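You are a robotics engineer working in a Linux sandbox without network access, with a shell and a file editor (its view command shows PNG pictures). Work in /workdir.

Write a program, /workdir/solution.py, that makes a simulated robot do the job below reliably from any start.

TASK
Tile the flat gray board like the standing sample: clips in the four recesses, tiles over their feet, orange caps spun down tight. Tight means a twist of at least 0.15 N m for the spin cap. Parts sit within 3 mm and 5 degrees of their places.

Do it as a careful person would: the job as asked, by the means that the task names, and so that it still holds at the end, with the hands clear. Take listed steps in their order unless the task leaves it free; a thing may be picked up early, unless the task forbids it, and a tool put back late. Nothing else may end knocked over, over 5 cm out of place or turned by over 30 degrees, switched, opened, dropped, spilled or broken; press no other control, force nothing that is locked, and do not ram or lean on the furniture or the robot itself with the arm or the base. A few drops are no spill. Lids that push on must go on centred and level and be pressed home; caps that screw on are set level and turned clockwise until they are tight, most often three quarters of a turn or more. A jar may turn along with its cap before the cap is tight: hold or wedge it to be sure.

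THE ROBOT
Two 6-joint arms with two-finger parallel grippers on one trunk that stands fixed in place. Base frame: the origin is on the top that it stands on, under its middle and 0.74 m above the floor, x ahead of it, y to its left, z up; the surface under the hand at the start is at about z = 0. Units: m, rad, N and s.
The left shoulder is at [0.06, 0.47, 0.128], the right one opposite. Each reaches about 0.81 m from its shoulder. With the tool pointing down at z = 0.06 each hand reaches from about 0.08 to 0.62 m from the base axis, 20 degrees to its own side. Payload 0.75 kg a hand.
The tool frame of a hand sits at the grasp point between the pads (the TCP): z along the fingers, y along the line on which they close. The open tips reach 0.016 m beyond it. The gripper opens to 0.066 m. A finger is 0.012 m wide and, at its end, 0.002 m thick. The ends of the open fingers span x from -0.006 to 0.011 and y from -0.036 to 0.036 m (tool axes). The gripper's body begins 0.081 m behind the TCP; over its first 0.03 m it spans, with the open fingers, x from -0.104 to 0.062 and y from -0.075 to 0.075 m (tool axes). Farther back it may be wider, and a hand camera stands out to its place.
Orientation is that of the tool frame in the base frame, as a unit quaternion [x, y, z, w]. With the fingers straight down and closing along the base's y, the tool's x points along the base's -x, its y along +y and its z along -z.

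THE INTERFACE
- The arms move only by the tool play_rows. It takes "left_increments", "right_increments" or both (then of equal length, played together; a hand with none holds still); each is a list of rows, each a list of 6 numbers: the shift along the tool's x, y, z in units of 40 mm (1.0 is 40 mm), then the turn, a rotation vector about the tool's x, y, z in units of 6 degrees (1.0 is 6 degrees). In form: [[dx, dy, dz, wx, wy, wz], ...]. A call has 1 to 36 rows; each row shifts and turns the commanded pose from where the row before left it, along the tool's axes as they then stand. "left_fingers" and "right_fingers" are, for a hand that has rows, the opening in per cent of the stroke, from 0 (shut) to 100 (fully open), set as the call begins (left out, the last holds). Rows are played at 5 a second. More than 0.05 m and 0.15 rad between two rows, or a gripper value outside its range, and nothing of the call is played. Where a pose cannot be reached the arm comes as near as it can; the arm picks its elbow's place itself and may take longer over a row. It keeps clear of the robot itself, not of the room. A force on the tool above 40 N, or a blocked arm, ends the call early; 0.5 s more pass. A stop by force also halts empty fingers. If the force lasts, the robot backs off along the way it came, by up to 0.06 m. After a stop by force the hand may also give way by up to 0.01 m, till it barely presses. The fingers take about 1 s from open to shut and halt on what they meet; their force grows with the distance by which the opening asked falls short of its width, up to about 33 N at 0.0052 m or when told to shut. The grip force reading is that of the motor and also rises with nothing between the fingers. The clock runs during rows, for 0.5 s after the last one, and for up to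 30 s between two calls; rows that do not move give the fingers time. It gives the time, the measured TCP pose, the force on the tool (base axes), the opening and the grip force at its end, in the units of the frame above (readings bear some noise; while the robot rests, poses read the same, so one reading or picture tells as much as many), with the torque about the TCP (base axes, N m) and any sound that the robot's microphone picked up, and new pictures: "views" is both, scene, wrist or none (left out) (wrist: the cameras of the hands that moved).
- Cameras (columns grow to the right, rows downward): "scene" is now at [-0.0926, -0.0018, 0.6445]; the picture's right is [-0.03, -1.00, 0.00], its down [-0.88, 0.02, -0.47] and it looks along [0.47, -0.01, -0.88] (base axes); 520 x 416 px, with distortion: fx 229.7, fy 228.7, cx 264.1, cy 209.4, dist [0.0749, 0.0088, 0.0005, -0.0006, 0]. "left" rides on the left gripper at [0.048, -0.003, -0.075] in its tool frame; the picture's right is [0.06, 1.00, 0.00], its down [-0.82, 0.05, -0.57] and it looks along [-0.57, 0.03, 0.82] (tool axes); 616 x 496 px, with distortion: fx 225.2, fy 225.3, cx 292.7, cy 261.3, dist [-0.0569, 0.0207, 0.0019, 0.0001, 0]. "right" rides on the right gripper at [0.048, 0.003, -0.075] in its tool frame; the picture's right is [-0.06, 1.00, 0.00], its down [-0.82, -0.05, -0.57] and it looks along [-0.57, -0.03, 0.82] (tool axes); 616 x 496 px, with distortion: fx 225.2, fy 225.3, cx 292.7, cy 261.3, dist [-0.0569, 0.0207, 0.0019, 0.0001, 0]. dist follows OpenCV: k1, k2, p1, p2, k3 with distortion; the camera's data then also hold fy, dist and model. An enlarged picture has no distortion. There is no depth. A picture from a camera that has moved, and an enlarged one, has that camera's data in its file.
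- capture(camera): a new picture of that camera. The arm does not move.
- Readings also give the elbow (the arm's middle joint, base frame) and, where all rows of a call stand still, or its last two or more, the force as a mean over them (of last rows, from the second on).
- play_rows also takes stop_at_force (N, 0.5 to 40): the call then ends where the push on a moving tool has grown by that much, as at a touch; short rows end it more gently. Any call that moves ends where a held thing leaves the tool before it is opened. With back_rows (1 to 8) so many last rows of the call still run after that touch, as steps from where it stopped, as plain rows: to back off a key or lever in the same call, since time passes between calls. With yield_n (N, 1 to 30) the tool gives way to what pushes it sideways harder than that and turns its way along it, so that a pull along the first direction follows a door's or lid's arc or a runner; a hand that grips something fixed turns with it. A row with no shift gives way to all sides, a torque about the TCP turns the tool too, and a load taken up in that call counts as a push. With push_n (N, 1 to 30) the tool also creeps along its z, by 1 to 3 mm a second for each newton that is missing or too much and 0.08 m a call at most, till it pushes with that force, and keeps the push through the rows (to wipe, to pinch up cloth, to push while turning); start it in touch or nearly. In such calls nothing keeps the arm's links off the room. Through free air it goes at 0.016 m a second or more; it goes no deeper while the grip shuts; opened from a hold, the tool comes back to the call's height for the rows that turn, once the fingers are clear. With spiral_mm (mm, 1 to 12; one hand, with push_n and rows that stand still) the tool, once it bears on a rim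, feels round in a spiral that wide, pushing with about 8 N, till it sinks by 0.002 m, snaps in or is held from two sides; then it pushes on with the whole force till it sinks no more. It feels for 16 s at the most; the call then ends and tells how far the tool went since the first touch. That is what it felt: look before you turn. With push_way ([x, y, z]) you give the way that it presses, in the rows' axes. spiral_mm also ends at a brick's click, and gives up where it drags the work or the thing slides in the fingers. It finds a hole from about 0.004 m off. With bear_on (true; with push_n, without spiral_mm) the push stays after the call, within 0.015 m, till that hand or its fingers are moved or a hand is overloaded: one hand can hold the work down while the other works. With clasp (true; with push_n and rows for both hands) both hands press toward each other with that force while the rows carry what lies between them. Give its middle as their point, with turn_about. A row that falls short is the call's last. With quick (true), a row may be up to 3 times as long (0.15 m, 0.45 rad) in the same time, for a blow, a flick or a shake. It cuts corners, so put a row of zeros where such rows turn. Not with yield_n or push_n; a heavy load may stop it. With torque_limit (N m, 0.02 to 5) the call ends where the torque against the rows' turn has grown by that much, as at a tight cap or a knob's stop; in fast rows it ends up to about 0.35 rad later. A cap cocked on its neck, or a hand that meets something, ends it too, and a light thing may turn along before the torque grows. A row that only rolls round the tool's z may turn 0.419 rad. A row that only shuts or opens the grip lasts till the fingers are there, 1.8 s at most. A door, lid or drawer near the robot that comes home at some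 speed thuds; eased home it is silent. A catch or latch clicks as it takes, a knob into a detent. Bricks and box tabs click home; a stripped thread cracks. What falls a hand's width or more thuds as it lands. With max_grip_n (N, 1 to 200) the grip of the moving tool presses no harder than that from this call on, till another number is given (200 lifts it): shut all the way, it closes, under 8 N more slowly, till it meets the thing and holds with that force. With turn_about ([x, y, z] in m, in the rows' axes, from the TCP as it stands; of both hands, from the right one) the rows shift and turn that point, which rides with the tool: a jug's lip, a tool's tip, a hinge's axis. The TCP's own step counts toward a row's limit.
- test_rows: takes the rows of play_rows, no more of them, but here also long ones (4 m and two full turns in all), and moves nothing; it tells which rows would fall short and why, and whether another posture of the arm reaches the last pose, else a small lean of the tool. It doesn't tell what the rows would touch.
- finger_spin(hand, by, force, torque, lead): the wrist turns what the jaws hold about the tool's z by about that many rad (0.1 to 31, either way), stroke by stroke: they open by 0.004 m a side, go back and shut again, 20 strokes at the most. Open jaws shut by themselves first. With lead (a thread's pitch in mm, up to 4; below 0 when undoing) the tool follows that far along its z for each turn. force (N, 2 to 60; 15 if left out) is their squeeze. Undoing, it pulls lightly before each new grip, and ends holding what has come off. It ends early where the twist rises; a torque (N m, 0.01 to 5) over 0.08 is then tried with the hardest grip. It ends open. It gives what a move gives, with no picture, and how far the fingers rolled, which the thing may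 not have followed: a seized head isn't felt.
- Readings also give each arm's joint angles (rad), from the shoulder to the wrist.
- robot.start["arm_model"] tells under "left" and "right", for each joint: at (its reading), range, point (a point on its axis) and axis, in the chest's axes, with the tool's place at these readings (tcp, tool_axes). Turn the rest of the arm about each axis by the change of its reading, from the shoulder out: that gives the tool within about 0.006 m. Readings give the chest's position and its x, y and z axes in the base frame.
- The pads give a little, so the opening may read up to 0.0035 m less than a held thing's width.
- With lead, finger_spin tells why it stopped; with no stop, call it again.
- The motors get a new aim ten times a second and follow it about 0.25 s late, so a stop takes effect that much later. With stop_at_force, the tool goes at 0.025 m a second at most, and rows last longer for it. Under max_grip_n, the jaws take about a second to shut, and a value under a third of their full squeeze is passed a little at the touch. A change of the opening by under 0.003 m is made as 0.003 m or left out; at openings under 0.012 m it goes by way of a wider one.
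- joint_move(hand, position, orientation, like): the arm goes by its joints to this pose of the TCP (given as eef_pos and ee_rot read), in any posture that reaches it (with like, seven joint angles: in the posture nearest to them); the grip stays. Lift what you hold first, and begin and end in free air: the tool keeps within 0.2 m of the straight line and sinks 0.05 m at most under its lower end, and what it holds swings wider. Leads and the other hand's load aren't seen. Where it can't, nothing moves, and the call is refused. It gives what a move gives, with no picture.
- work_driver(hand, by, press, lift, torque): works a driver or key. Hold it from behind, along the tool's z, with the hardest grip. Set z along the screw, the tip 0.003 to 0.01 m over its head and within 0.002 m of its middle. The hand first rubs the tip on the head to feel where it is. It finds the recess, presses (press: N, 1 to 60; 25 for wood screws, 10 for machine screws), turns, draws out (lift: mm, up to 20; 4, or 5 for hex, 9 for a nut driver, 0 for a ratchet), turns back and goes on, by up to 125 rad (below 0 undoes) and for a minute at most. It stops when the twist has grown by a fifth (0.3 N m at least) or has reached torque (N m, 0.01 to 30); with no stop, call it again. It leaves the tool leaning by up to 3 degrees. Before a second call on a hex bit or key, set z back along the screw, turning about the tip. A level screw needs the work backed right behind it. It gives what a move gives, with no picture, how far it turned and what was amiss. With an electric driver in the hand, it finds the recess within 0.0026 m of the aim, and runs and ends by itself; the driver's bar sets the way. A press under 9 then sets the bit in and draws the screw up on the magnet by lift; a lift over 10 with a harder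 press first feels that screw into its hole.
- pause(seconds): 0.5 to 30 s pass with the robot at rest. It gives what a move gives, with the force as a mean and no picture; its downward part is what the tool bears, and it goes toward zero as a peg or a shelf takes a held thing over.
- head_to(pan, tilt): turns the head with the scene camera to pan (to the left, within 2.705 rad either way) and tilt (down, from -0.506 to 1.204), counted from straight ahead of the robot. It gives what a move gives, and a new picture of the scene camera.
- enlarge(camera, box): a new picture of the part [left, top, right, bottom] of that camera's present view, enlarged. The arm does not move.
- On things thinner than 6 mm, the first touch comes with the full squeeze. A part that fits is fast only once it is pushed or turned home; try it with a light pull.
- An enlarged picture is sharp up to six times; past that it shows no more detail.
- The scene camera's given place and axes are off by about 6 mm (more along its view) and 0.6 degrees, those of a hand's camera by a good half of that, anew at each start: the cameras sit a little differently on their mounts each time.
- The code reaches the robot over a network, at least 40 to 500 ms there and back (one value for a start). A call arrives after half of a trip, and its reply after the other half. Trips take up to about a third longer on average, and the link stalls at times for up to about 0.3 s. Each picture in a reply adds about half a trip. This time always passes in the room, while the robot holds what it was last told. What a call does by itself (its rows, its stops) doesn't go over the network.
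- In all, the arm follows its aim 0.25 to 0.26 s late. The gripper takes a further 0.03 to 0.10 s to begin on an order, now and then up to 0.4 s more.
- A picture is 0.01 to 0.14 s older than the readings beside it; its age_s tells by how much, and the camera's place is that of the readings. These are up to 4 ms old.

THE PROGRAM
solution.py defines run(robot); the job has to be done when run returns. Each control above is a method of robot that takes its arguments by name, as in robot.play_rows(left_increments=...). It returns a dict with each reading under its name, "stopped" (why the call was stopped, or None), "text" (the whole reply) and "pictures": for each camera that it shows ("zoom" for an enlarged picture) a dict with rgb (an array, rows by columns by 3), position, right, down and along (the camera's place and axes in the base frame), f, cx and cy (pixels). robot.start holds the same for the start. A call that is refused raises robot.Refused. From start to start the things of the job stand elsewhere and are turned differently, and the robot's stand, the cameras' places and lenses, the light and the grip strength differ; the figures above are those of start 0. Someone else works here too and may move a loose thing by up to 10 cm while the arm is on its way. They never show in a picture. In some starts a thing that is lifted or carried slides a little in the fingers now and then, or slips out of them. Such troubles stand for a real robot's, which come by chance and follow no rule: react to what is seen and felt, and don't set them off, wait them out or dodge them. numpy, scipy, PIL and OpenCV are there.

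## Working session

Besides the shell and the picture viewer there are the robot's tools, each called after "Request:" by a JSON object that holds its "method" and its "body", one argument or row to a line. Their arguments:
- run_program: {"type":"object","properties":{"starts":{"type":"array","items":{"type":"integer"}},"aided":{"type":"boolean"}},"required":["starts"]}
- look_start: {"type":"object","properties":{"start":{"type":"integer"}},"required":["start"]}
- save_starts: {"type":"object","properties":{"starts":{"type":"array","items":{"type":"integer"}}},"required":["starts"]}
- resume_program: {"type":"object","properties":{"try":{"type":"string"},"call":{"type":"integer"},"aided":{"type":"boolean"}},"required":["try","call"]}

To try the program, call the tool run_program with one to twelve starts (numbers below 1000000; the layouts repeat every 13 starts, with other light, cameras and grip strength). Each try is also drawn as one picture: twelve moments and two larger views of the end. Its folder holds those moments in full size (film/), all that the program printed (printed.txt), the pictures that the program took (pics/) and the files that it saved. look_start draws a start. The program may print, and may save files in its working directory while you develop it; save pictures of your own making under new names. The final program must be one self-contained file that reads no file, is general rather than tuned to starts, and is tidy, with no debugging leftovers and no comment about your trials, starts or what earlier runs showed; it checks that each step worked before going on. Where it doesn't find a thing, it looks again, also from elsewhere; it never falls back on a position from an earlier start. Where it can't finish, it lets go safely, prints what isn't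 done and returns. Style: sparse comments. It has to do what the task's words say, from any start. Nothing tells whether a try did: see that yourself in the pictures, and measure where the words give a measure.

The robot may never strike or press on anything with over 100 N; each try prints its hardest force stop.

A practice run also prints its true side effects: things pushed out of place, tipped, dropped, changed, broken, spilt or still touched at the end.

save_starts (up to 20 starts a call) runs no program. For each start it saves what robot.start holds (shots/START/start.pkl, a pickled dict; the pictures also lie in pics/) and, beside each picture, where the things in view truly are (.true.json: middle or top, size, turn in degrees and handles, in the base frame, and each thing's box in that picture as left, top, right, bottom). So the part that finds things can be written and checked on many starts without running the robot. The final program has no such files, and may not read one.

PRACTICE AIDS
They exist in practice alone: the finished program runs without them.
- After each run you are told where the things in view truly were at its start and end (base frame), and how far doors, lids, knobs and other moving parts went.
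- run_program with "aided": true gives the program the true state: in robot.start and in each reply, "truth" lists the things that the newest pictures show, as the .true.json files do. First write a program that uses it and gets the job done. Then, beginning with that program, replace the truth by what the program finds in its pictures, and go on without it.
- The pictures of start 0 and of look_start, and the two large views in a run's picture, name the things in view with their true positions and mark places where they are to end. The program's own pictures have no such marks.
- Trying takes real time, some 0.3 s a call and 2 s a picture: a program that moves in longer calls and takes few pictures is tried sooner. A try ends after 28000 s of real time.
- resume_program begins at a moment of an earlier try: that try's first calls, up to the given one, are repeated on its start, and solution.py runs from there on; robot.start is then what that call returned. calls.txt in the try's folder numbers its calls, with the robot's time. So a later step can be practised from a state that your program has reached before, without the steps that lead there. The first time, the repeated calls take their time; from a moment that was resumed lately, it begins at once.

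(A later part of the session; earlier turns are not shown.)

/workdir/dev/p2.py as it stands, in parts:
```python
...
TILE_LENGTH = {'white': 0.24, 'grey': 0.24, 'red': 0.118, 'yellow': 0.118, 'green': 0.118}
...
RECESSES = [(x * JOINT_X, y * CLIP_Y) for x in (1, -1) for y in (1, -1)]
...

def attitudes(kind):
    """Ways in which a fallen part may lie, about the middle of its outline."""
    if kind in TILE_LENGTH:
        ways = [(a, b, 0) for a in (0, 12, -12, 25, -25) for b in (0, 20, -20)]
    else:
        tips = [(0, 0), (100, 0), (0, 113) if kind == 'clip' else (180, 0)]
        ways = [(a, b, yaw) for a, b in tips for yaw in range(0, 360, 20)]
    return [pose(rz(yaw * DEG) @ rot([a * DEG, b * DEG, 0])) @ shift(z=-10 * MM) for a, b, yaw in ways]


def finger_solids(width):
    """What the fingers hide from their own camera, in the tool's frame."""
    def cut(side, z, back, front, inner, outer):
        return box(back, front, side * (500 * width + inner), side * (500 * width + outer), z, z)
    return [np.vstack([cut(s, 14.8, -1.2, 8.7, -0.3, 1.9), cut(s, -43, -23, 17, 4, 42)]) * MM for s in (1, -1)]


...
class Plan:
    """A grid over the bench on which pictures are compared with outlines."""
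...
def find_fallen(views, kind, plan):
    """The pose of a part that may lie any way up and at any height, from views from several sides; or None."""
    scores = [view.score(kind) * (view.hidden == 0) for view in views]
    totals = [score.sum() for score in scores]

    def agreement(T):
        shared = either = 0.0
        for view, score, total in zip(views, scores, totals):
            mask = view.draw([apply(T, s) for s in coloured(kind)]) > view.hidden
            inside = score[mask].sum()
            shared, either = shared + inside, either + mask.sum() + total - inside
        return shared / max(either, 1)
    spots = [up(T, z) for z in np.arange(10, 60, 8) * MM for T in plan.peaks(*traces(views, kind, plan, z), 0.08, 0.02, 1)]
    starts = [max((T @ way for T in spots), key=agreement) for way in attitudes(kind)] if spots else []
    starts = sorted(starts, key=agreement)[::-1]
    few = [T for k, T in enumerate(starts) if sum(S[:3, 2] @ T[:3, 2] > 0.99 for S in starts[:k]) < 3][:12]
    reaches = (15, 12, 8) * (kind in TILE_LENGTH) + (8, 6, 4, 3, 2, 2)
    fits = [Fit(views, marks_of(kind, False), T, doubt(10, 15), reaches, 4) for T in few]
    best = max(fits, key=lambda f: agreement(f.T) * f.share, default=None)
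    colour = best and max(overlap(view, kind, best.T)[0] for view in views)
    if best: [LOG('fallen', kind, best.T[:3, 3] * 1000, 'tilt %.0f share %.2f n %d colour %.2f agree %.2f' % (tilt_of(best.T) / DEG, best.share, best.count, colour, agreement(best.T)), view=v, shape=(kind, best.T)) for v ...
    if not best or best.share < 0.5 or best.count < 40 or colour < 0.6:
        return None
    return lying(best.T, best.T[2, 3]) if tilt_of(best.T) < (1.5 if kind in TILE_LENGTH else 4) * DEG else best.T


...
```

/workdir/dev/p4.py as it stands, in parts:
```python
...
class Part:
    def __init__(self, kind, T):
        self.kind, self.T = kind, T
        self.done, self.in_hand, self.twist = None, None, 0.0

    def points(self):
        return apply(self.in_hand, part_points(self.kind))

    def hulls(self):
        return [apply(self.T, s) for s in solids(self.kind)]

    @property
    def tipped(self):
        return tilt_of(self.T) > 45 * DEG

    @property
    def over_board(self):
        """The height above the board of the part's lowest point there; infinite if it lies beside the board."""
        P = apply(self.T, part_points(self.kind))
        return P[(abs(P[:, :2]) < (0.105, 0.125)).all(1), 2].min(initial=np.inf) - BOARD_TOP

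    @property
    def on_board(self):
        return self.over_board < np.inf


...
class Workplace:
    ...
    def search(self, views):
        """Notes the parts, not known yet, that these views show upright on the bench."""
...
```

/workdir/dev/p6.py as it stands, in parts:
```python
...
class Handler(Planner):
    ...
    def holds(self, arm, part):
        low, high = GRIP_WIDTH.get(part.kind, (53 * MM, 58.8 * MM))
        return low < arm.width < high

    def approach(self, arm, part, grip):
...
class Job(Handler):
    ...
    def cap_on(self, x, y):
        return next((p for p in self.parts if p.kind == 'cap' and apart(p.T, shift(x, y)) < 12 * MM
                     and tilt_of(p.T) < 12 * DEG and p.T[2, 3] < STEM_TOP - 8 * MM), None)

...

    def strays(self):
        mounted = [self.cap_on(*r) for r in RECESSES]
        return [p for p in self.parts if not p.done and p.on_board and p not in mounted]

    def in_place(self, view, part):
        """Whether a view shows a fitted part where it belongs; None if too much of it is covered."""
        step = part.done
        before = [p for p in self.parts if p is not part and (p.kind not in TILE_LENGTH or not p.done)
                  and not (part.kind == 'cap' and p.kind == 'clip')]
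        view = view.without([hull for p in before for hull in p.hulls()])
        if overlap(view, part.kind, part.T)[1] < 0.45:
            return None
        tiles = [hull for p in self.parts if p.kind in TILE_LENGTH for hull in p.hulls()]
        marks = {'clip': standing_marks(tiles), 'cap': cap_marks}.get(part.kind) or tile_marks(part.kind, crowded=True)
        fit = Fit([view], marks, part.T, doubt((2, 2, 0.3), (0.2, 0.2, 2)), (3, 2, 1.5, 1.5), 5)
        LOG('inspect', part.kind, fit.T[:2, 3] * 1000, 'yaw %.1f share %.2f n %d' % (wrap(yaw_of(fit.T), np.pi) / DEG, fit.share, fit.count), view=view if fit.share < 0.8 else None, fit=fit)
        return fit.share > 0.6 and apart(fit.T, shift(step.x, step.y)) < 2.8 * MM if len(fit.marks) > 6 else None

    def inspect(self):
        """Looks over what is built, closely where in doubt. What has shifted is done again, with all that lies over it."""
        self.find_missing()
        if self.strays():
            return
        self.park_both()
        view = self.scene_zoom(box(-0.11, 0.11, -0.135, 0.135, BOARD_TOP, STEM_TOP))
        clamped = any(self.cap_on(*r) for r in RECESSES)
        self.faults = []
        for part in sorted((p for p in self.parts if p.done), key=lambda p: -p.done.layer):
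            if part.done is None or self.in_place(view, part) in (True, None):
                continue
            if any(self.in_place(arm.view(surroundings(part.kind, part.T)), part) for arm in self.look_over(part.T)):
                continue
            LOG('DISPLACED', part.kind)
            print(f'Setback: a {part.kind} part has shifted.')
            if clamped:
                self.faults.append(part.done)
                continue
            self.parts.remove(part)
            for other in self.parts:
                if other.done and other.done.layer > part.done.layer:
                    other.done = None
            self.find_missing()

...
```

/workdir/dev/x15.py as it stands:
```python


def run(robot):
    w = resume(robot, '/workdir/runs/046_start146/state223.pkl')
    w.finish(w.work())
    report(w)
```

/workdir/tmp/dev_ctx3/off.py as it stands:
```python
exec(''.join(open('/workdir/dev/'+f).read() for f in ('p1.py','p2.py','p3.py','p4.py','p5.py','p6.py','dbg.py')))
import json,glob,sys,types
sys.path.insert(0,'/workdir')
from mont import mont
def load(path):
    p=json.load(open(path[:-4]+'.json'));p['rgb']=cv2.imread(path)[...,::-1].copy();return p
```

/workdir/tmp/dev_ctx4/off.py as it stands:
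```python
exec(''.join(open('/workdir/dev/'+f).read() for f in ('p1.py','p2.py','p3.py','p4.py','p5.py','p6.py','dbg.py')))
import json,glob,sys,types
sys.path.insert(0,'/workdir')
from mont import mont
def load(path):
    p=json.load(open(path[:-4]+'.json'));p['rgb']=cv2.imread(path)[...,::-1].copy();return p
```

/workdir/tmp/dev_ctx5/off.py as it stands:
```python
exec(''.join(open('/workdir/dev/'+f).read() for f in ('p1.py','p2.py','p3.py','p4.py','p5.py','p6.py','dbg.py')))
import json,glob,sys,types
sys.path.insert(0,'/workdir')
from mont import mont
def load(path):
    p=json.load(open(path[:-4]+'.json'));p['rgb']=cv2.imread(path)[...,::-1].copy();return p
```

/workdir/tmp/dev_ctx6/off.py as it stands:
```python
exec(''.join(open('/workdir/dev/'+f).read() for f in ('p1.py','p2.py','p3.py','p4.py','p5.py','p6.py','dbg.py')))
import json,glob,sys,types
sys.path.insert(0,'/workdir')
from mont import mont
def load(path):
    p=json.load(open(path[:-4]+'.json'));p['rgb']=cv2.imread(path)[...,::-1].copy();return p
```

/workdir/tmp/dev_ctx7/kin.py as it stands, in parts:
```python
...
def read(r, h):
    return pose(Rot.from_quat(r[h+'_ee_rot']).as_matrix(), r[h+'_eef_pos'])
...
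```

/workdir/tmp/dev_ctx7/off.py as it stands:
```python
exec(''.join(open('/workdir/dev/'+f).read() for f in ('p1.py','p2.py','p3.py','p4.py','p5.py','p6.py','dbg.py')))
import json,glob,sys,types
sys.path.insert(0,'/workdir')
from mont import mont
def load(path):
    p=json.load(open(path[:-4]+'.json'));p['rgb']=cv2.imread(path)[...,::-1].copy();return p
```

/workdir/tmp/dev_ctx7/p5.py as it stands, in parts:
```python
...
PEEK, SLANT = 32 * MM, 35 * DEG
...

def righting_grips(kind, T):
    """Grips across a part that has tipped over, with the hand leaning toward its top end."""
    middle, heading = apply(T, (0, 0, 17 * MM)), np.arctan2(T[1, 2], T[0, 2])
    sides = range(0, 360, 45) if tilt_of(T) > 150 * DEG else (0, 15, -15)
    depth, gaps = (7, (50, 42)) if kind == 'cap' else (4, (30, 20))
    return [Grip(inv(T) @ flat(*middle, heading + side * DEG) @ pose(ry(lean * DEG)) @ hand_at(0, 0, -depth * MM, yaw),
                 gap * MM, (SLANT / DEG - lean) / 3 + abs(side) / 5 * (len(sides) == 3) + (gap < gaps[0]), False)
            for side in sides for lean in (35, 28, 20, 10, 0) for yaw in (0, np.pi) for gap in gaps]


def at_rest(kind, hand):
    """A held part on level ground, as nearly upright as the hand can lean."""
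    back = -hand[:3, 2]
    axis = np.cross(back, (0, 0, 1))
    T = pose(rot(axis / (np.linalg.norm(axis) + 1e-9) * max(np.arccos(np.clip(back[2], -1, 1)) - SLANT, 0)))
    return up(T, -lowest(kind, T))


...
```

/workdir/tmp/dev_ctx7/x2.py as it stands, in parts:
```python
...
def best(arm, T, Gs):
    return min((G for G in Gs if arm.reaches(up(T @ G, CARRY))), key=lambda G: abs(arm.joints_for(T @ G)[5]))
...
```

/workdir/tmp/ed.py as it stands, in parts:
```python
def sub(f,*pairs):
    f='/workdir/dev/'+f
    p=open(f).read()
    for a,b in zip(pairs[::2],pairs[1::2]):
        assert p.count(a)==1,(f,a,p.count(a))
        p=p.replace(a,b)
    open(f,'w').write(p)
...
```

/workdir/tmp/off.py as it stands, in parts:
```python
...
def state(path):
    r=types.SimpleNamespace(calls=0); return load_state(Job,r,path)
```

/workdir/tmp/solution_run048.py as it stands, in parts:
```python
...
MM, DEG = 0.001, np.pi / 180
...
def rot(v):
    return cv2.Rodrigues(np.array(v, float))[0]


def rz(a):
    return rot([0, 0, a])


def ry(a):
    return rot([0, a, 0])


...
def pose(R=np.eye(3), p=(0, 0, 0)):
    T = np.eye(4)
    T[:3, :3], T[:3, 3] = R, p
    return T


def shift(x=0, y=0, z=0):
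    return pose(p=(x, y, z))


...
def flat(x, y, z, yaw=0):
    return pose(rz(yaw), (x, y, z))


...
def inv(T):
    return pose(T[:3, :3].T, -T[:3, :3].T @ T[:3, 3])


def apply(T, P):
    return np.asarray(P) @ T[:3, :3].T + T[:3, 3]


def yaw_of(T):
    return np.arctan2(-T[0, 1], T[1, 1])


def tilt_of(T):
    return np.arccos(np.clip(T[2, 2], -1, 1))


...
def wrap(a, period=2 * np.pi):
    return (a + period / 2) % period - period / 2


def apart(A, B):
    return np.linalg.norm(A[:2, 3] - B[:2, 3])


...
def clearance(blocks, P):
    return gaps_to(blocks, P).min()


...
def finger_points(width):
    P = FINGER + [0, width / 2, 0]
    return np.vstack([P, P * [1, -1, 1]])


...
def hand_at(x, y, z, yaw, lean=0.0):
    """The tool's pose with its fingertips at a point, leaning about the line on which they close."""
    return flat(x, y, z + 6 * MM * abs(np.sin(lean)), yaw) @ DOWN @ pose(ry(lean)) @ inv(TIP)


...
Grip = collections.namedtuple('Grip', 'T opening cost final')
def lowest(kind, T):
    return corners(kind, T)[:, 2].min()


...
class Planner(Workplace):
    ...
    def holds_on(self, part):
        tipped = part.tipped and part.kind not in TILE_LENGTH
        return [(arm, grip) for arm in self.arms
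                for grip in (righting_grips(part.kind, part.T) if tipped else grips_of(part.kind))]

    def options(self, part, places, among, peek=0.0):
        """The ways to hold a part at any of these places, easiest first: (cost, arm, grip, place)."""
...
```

```bash
cd /workdir && cat tmp/off.py; python3 - <<'E'
import glob,re,collections
import numpy as np
Y=collections.defaultdict(list)
for f in sorted(glob.glob('runs/03[36]_*/log.txt')+glob.glob('runs/046_*/log.txt')):
    if 'DISPL' in open(f).read(): continue
    cl=False
    for l in open(f):
        cl|='cap_clip' in l
        m=re.search(r'inspect (white|red|yellow) .* yaw ([-\d.]+) share ([\d.]+)',l)
        if m and float(m[3])>0.6: Y[m[1]=='white',cl].append(abs(float(m[2])))
for k,v in Y.items(): print('long' if k[0] else 'half','clamped' if k[1] else 'free',len(v),np.percentile(v,[50,90,99,100]))
E
ls runs/049_start168/state10* runs/049_start166/state2*
```

```text
import sys,os,types
src=''.join(open(f'/workdir/dev/{n}.py').read() for n in ('p1','p2','p3','p4','p5','p6','dbg'))
exec(src,globals())
def flog(*a): print(*a)
def state(path):
    r=types.SimpleNamespace(calls=0); return load_state(Job,r,path)
half free 139 [0.2 0.6 0.9 0.9]
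long free 79 [0.2 0.5 0.7 0.7]
long clamped 62 [0.4   0.8   1.139 1.2  ]
half clamped 62 [0.5   1.29  2.278 2.4  ]
runs/049_start166/state213.pkl
runs/049_start166/state245.pkl
runs/049_start166/state247.pkl
runs/049_start166/state264.pkl
runs/049_start166/state265.pkl
runs/049_start166/state266.pkl
runs/049_start166/state267.pkl
runs/049_start166/state268.pkl
runs/049_start166/state269.pkl
runs/049_start168/state1004.pkl
```

```bash
cd /workdir && cat > tmp/t1.py <<'E'
exec(open('/workdir/tmp/off.py').read())
for path in ('runs/049_start168/state1004.pkl','runs/049_start166/state264.pkl'):
    w=state(path)
    part=[p for p in w.parts if p.tipped][0]; kind,T=part.kind,part.T
    print(path,kind,T[:3,3]*1000,T[:3,2])
    heading=np.arctan2(T[1,2],T[0,2])
    for along in ((17,13,21) if kind=='cap' else (17,26,35)):
      for depth in (7,4,1):
        G=[Grip(inv(T) @ flat(*apply(T,(0,0,along*MM)), heading + side * DEG) @ pose(ry(lean * DEG)) @ hand_at(0, 0, -depth * MM, yaw), gap*MM, (side,lean,gap) and 0, False)
           for side in (0,15,-15) for lean in (35,20,0,-20,-35) for yaw in (0,np.pi) for gap in ((50,42) if kind=='cap' else (30,20))]
        blocks=w.blocks(part, lowest(kind,T)+4*MM)
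        room=max(clearance(blocks,apply(T@g.T,finger_points(g.opening))) for g in G)
        print(along,depth,len(w.options(part,[T],[(a,g) for a in w.arms for g in G])),round(room*1000,1))
    if kind=='cap':
      for depth in (4,0,-4):
        G=[Grip(inv(T) @ flat(*apply(T,(0,0,13*MM)), heading) @ pose(ry(tilt_of(T)-np.pi/2)) @ hand_at(0, 0, -depth * MM, yaw, lean*DEG), gap*MM, 0, False)
           for lean in (20,0,-20) for yaw in (np.pi/2,-np.pi/2) for gap in (50,40)]
        print('axis',depth,len(w.options(part,[T],[(a,g) for a in w.arms for g in G])))
    print([(p.kind,round(apart(p.T,T)*1000),len(w.options(p,[p.T],w.holds_on(p)))) for p in w.parts if p is not part and not p.done and apart(p.T,T)<0.08])
E
python3 tmp/t1.py
```

```text
runs/049_start168/state1004.pkl cap [ 105.31 -128.64   39.79] [-0.08  0.87 -0.49]
17 7 0 0.0
17 4 0 2.2
17 1 40 5.0
13 7 2 2.8
13 4 31 5.4
13 1 56 8.3
21 7 0 0.0
21 4 0 0.0
21 1 12 2.6
axis 4 0
axis 0 1
axis -4 2
[]
runs/049_start166/state264.pkl clip [ 103.27 -139.16   21.93] [ 0.07 -0.82  0.57]
17 7 0 0.0
17 4 0 1.6
17 1 39 4.6
26 7 12 3.7
26 4 60 6.7
26 1 60 9.7
35 7 60 8.8
35 4 60 11.8
35 1 60 14.8
[('cap', 25, 41)]
```

```bash
cd /workdir/tmp && python3 - <<'E'
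from ed import *
cut('p5.py', "def righting_grips(kind, T):", "def at_rest(", '''def righting_grips(kind, T):
    """Grips across a part that has tipped over, at best with the hand leaning toward its top end."""
    heading, upturned = np.arctan2(T[1, 2], T[0, 2]), tilt_of(T) > 150 * DEG
    sides = {side: 0 for side in range(0, 360, 45)} if upturned else {0: 0, 15: 3, -15: 3}
    if kind == 'clip':
        holds, gaps = ((17, 4), (26, 4), (34, 4)), (30, 20)  # height on the part, depth of the fingertips past it
    else:
        holds, gaps = (((1, 13),), (56, 48)) if upturned else (((17, 7), (17, 4), (14, 3)), (50, 42))
    return [Grip(inv(T) @ flat(*apply(T, (0, 0, z * MM)), heading + side * DEG) @ pose(ry(lean * DEG))
                 @ hand_at(0, 0, -depth * MM, yaw), gap * MM, (SLANT / DEG - lean) / 3 + askew + 4 * k + (gap < gaps[0]), False)
            for k, (z, depth) in enumerate(holds) for side, askew in sides.items()
            for lean in (35, 28, 20, 10, 0, -20) for yaw in (0, np.pi) for gap in gaps]


''')
sub('p6.py', """        return low < arm.width < high
""", """        return low < arm.width < high + 7 * MM * (part.kind == 'cap' and part.tipped)
""",
"""        return fit.share > 0.6 and apart(fit.T, shift(step.x, step.y)) < 2.8 * MM if len(fit.marks) > 6 else None
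""", """        if len(fit.marks) < 7:
            return None
        square = part.kind not in TILE_LENGTH or abs(wrap(yaw_of(fit.T), np.pi)) < (4.5 if self.clamped else 2.2) * DEG
        return fit.share > 0.6 and square and apart(fit.T, shift(step.x, step.y)) < 2.8 * MM
""",
"""        clamped = any(self.cap_on(*r) for r in RECESSES)
""", "",
"            if clamped:\n", "            if self.clamped:\n",
"""    def strays(self):""", """    @property
    def clamped(self):
        return any(self.cap_on(*r) for r in RECESSES)

    def strays(self):""")
sub('p2.py', "or best.count < 40 or colour < 0.6:", "or best.count < 40 or colour < 0.6 or agreement(best.T) < 0.16:")
E
cd /workdir && cat > tmp/t2.py <<'E'
exec(open('/workdir/tmp/off.py').read())
import glob
last=[None]
def LOG(*a,**k): last[0]=a
def load(f):
    vs,kind,region=pickle.load(open(f,'rb')); out=[]
    for d in vs:
        v=object.__new__(View); v.__dict__.update(d); v.rgb=v.rgb.astype(np.float32); v.size=np.array(v.rgb.shape[1::-1]); v.dist=np.zeros(5)
        v.pale=v.rgb.min(2); v.chroma=v.rgb.max(2)-v.pale; v.scores={}; out.append(v)
    return out,kind,region
old=attitudes
def new(kind):
    if kind in TILE_LENGTH: return old(kind)
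    axes=(0,45,90,135) if kind=='clip' else (0,)
    tips=[(0,0)]+[(t,a) for t in (50,105,150 if kind=='clip' else 140) for a in axes]+[(180,0)]*(kind=='cap')
    return [pose(rz(yaw*DEG)@rot([t*DEG,0,0])@rz(a*DEG))@shift(z=-10*MM) for t,a in tips for yaw in range(0,360,20)]
for f in sorted(glob.glob('runs/049_*/close*.pkl')):
    vs,kind,region=load(f)
    if kind in TILE_LENGTH or not vs: continue
    res=[]
    for fn in (old,new):
        attitudes=fn; t=time.time(); last[0]=None; T=find_fallen(vs,kind,Plan(*region))
        res.append(None if last[0] is None else '%s %s %.0fs'%(last[0][2].round(),last[0][3].replace('share ','s').replace('colour ','c').replace('agree ','a'),time.time()-t))
    print(f[14:-4],kind,*res,sep=' | ',flush=True)
E
timeout 560 python3 tmp/t2.py
```

```text
166/close01 | clip | [112. -67.  28.] tilt 100 s0.99 n 297 c0.95 a0.87 1s | [112. -67.  28.] tilt 100 s0.99 n 297 c0.95 a0.87 3s
166/close02 | clip | [  19. -199.    1.] tilt 1 s1.00 n 210 c0.96 a0.96 1s | [  19. -199.    1.] tilt 1 s1.00 n 210 c0.96 a0.96 3s
166/close03 | clip | [ 103. -143.   26.] tilt 128 s0.50 n 122 c0.89 a0.60 1s | [ 103. -139.   22.] tilt 58 s0.93 n 233 c0.94 a0.90 3s
166/close04 | clip | [ 103. -142.   25.] tilt 119 s0.57 n 123 c0.89 a0.64 1s | [ 103. -139.   23.] tilt 58 s0.92 n 215 c0.93 a0.89 3s
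166/close05 | clip | [ 103. -142.   25.] tilt 120 s0.50 n 114 c0.88 a0.62 1s | [ 103. -139.   22.] tilt 59 s0.94 n 226 c0.95 a0.90 3s
166/close06 | clip | [  98. -137.   41.] tilt 89 s0.53 n 96 c0.89 a0.60 1s | [ 103. -139.   23.] tilt 59 s0.92 n 155 c0.93 a0.87 3s
166/close07 | clip | [ 103. -139.   22.] tilt 56 s0.53 n 123 c0.90 a0.82 2s | [ 103. -139.   22.] tilt 58 s0.93 n 233 c0.94 a0.90 3s
167/close01 | clip | [-102.   19.   15.] tilt 0 s0.94 n 204 c0.97 a0.96 1s | [-102.   19.   15.] tilt 0 s0.94 n 204 c0.97 a0.96 4s
167/close02 | clip | [  89. -242.   13.] tilt 100 s0.90 n 276 c0.90 a0.85 1s | [  89. -242.   13.] tilt 100 s0.90 n 276 c0.90 a0.85 4s
167/close03 | clip | [  77. -257.    1.] tilt 1 s0.99 n 209 c0.96 a0.96 1s | [  77. -257.    1.] tilt 1 s0.99 n 209 c0.96 a0.96 3s
168/close11 | cap | [  66. -745.   60.] tilt 95 s0.72 n 63 c0.84 a0.11 2s | [  69. -748.   64.] tilt 138 s0.65 n 53 c0.83 a0.11 2s
168/close12 | cap | [-15. -43.  26.] tilt 1 s0.86 n 158 c0.89 a0.69 2s | [-15. -43.  26.] tilt 1 s0.86 n 158 c0.89 a0.69 2s
168/close13 | cap | [ 105. -129.   40.] tilt 119 s0.78 n 157 c0.98 a0.82 2s | [ 105. -129.   40.] tilt 119 s0.80 n 159 c0.98 a0.83 2s
169/close01 | clip | [81. 19. 17.] tilt 0 s0.98 n 207 c0.96 a0.93 1s | [81. 19. 17.] tilt 0 s0.98 n 207 c0.96 a0.93 3s
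169/close02 | clip | [102. 201.   1.] tilt 1 s0.93 n 198 c0.96 a0.93 1s | [102. 201.   1.] tilt 1 s0.93 n 198 c0.96 a0.93 4s
169/close08 | cap | [164. -43.  29.] tilt 173 s0.57 n 100 c0.88 a0.42 2s | [164. -43.  29.] tilt 173 s0.57 n 100 c0.88 a0.42 2s
169/close09 | cap | [ 13. -29.  25.] tilt 1 s0.75 n 135 c0.90 a0.66 2s | [ 13. -29.  25.] tilt 1 s0.75 n 135 c0.90 a0.66 2s
169/close10 | cap | [164. -44.  27.] tilt 179 s0.63 n 112 c0.90 a0.52 2s | [164. -44.  27.] tilt 179 s0.63 n 112 c0.90 a0.52 2s
169/close11 | cap | [165. -45.  27.] tilt 177 s0.67 n 120 c0.90 a0.49 2s | [165. -45.  27.] tilt 177 s0.67 n 120 c0.90 a0.49 2s
169/close12 | cap | [165. -45.  27.] tilt 178 s0.59 n 105 c0.90 a0.48 2s | [165. -45.  27.] tilt 178 s0.59 n 105 c0.90 a0.48 2s
169/close13 | cap | [164. -47.  27.] tilt 179 s0.48 n 85 c0.87 a0.52 2s | [164. -46.  29.] tilt 172 s0.60 n 93 c0.87 a0.53 2s
169/close14 | cap | [-250. -835.   50.] tilt 108 s0.59 n 65 c0.81 a0.07 2s | [-249. -835.   51.] tilt 133 s0.66 n 72 c0.80 a0.07 2s
169/close15 | cap | [165. -46.  27.] tilt 178 s0.65 n 116 c0.90 a0.50 2s | [165. -46.  27.] tilt 178 s0.65 n 116 c0.90 a0.50 2s
169/close16 | cap | [166. -46.  29.] tilt 172 s0.60 n 107 c0.89 a0.43 2s | [164. -48.  26.] tilt 158 s0.48 n 81 c0.91 a0.41 2s
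170/close07 | cap | [-8. 10. 27.] tilt 3 s0.65 n 116 c0.85 a0.65 2s | [-8. 10. 27.] tilt 3 s0.65 n 116 c0.85 a0.65 2s
170/close08 | cap | [ -7. -94.  52.] tilt 175 s0.73 n 131 c0.91 a0.73 2s | [ -7. -95.  52.] tilt 173 s0.79 n 128 c0.90 a0.71 2s
170/close09 | cap | [ -6. -94.  53.] tilt 176 s0.78 n 140 c0.91 a0.75 2s | [ -6. -94.  53.] tilt 176 s0.78 n 140 c0.91 a0.75 2s
170/close10 | cap | [ -12. -100.   52.] tilt 175 s0.80 n 143 c0.91 a0.74 2s | [ -12. -102.   52.] tilt 173 s0.84 n 130 c0.90 a0.72 2s
170/close11 | cap | [ -16. -103.   52.] tilt 175 s0.77 n 137 c0.90 a0.74 2s | [ -16. -103.   52.] tilt 175 s0.77 n 137 c0.90 a0.74 2s
170/close12 | cap | [ -16. -103.   52.] tilt 175 s0.77 n 138 c0.91 a0.74 2s | [ -16. -103.   52.] tilt 175 s0.77 n 138 c0.91 a0.74 2s
170/close13 | cap | [ -17. -103.   52.] tilt 175 s0.79 n 141 c0.90 a0.74 2s | [ -17. -103.   52.] tilt 175 s0.79 n 140 c0.91 a0.74 2s
171/close01 | clip | [ 50. -68.  17.] tilt 0 s0.99 n 216 c0.96 a0.94 2s | [ 50. -68.  17.] tilt 0 s0.99 n 216 c0.96 a0.94 3s
171/close02 | clip | [-67. -75.  16.] tilt 1 s0.93 n 200 c0.98 a0.92 1s | [-67. -75.  16.] tilt 1 s0.93 n 200 c0.98 a0.92 3s
171/close09 | cap | [-31.  34.  26.] tilt 1 s0.73 n 134 c0.90 a0.66 2s | [-31.  34.  26.] tilt 1 s0.73 n 134 c0.90 a0.66 2s
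172/close01 | clip | [ 0. 33. 16.] tilt 0 s1.00 n 211 c0.97 a0.95 1s | [ 0. 33. 16.] tilt 0 s1.00 n 211 c0.97 a0.95 3s
172/close02 | clip | [-137.   41.    1.] tilt 0 s0.99 n 201 c0.98 a0.95 1s | [-137.   41.    1.] tilt 0 s0.99 n 201 c0.98 a0.95 3s
172/close03 | clip | [-155.   91.   -0.] tilt 0 s0.95 n 194 c0.97 a0.94 1s | [-155.   91.   -0.] tilt 0 s0.95 n 194 c0.97 a0.94 3s
172/close07 | cap | [-18. -42.  26.] tilt 1 s0.85 n 154 c0.89 a0.75 2s | [-18. -42.  26.] tilt 1 s0.85 n 154 c0.89 a0.75 2s
172/close08 | cap | [  -9. -235.   -0.] tilt 1 s0.90 n 159 c0.90 a0.75 2s | [  -9. -235.   -0.] tilt 1 s0.90 n 159 c0.90 a0.75 2s
173/close01 | clip | [15. 31. 17.] tilt 0 s0.99 n 214 c0.94 a0.90 1s | [15. 31. 17.] tilt 0 s0.99 n 214 c0.94 a0.90 3s
173/close02 | clip | [-11.  24.  17.] tilt 1 s0.89 n 189 c0.96 a0.91 1s | [-11.  24.  17.] tilt 1 s0.89 n 189 c0.96 a0.91 3s
173/close09 | cap | [183. -51.  25.] tilt 101 s0.68 n 93 c0.92 a0.76 2s | [187. -53.  18.] tilt 84 s0.63 n 83 c0.93 a0.75 2s
173/close10 | cap | [-34. -30.  25.] tilt 0 s0.83 n 151 c0.89 a0.72 2s | [-34. -30.  25.] tilt 0 s0.83 n 151 c0.89 a0.72 2s
173/close11 | cap | [ -25. -201.    0.] tilt 2 s0.85 n 151 c0.90 a0.70 2s | [ -25. -201.    0.] tilt 2 s0.85 n 151 c0.90 a0.70 2s
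```

```bash
cd /workdir/tmp && python3 - <<'E'
from ed import *
cut('p2.py', "def attitudes(kind):", "def finger_solids(", '''def attitudes(kind):
    """Ways in which a fallen part may lie, about the middle of its outline."""
    if kind in TILE_LENGTH:
        ways = [rot([a * DEG, b * DEG, 0]) for a in (0, 12, -12, 25, -25) for b in (0, 20, -20)]
    else:
        tips = [(100, 0), (180, 0)] if kind == 'cap' else itertools.product((50, 105, 150), (0, 45, 90, 135))
        ways = [rz(yaw * DEG) @ rot([tilt * DEG, 0, 0]) @ rz(spin * DEG)
                for tilt, spin in [(0, 0), *tips] for yaw in range(0, 360, 20)]
    return [pose(R) @ shift(z=-10 * MM) for R in ways]


''')
E
cd /workdir && cat > rs.sh <<'E'
#!/bin/sh
cd /workdir && sed -i "s#/workdir/runs/.*pkl#/workdir/runs/$1/state$2.pkl#" dev/x15.py && ./build.sh dev/dbg.py dev/x15.py && python3 tmp/names.py | head -2
E
chmod +x rs.sh; grep -n "agreement(best.T) <" dev/p2.py | cut -c1-60; grep -n "def clamped" dev/p6.py; grep -E "CHECKPOINT|aside white" runs/049_start172/log.txt | grep -A1 "aside white"; ./rs.sh 049_start170 680
```

```text
460:    if not best or best.share < 0.5 or best.count < 40 o
441:    def clamped(self):
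 aside white [-200.  100.    0.] tilt 0
CHECKPOINT 442 682.4 cpu 49
undefined set()
self attrs undefined set()
```

Request:
{"method": "resume_program", "body": {
  "try": "049_start170",
  "call": 680,
  "aided": true
}}

```text
start 170: the program ran to its end; ended at 1932 s after 365 calls; force stops 0; side effects: none; picture: runs/050_start170/film.png
truly, at the start (base frame, m): red half tile middle [0.376, -0.382, 0.005], turned -105.0 degrees; yellow half tile middle [0.202, -0.225, 0.005], turned 10.0 degrees; white long tile middle [0.114, 0.221, 0.005], turned -115.0 degrees; white long tile middle [0.521, 0.301, 0.005], turned -118.0 degrees; leveling clip middle [0.373, -0.153, 0.022], turned -91.0 degrees; leveling clip middle [0.463, -0.083, 0.022], turned 103.0 degrees; leveling clip middle [0.317, -0.199, 0.022], turned 124.0 degrees; leveling clip middle [0.41, -0.199, 0.022], turned 118.0 degrees; spin cap middle [0.563, -0.229, 0.013], turned -165.0 degrees; spin cap middle [0.183, -0.034, 0.013], turned -14.0 degrees; spin cap middle [0.42, -0.262, 0.013], turned 47.0 degrees; spin cap middle [0.456, -0.481, 0.013], turned 101.0 degrees; green half tile middle [0.255, -0.315, 0.005], turned 0.0 degrees; grey long tile middle [0.325, 0.31, 0.005], turned -90.0 degrees
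truly, at the end (base frame, m): red half tile middle [0.321, 0.061, 0.021], turned 90.0 degrees; yellow half tile middle [0.319, -0.06, 0.021], turned 89.0 degrees; white long tile middle [0.381, 0.0, 0.021], turned -91.0 degrees; white long tile middle [0.258, 0.001, 0.021], turned 89.0 degrees; leveling clip middle [0.289, 0.07, 0.035], turned 87.0 degrees; leveling clip middle [0.288, -0.071, 0.035], turned -90.0 degrees; leveling clip middle [0.351, 0.07, 0.035], turned -93.0 degrees; leveling clip middle [0.35, -0.071, 0.035], turned 89.0 degrees; spin cap middle [0.35, -0.071, 0.039], turned -12.0 degrees; spin cap middle [0.351, 0.07, 0.039], turned -20.0 degrees; spin cap middle [0.289, 0.07, 0.039], turned 55.0 degrees; spin cap middle [0.288, -0.071, 0.039], turned -174.0 degrees; green half tile middle [0.255, -0.315, 0.005], turned 0.0 degrees; grey long tile middle [0.325, 0.31, 0.005], turned -90.0 degrees
The caps bore twists of 0.31, 0.32, 0.34, 0.30 N m.
```

```bash
cd /workdir && ls && cat rs.sh build.sh && wc -l dev/*.py && ls runs | tail -20
```

```text
build.sh
dev
final.py
lg.sh
mont.py
pics
plot.py
rs.sh
runs
shots
solution.py
start0
tmp
#!/bin/sh
cd /workdir && sed -i "s#/workdir/runs/.*pkl#/workdir/runs/$1/state$2.pkl#" dev/x15.py && ./build.sh dev/dbg.py dev/x15.py && python3 tmp/names.py | head -2
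#!/bin/sh
cd /workdir && cat dev/p1.py dev/p2.py dev/p3.py dev/p4.py dev/p5.py dev/p6.py "$@" > solution.py && python3 -c "import ast;ast.parse(open('/workdir/solution.py').read())"
    19 dev/chaos.py
   125 dev/dbg.py
    27 dev/e2.py
    21 dev/e3.py
    31 dev/e4.py
    31 dev/exp_common.py
    35 dev/kin.py
    10 dev/main.py
     6 dev/off.py
   105 dev/p1.py
   467 dev/p2.py
   312 dev/p3.py
   262 dev/p4.py
   160 dev/p5.py
   568 dev/p6.py
    44 dev/vis0.py
    23 dev/x1.py
    29 dev/x10.py
    23 dev/x11.py
    82 dev/x12.py
    90 dev/x13.py
    24 dev/x14.py
     6 dev/x15.py
    24 dev/x16.py
     9 dev/x17.py
    60 dev/x2.py
    38 dev/x3.py
    13 dev/x4.py
    20 dev/x5.py
    43 dev/x6.py
     6 dev/x7.py
    56 dev/x8.py
     8 dev/x9.py
  2777 total
048_start155
048_start156
048_start157
048_start158
048_start159
048_start160
048_start161
048_start162
048_start163
048_start164
048_start165
049_start166
049_start167
049_start168
049_start169
049_start170
049_start171
049_start172
049_start173
050_start170
```

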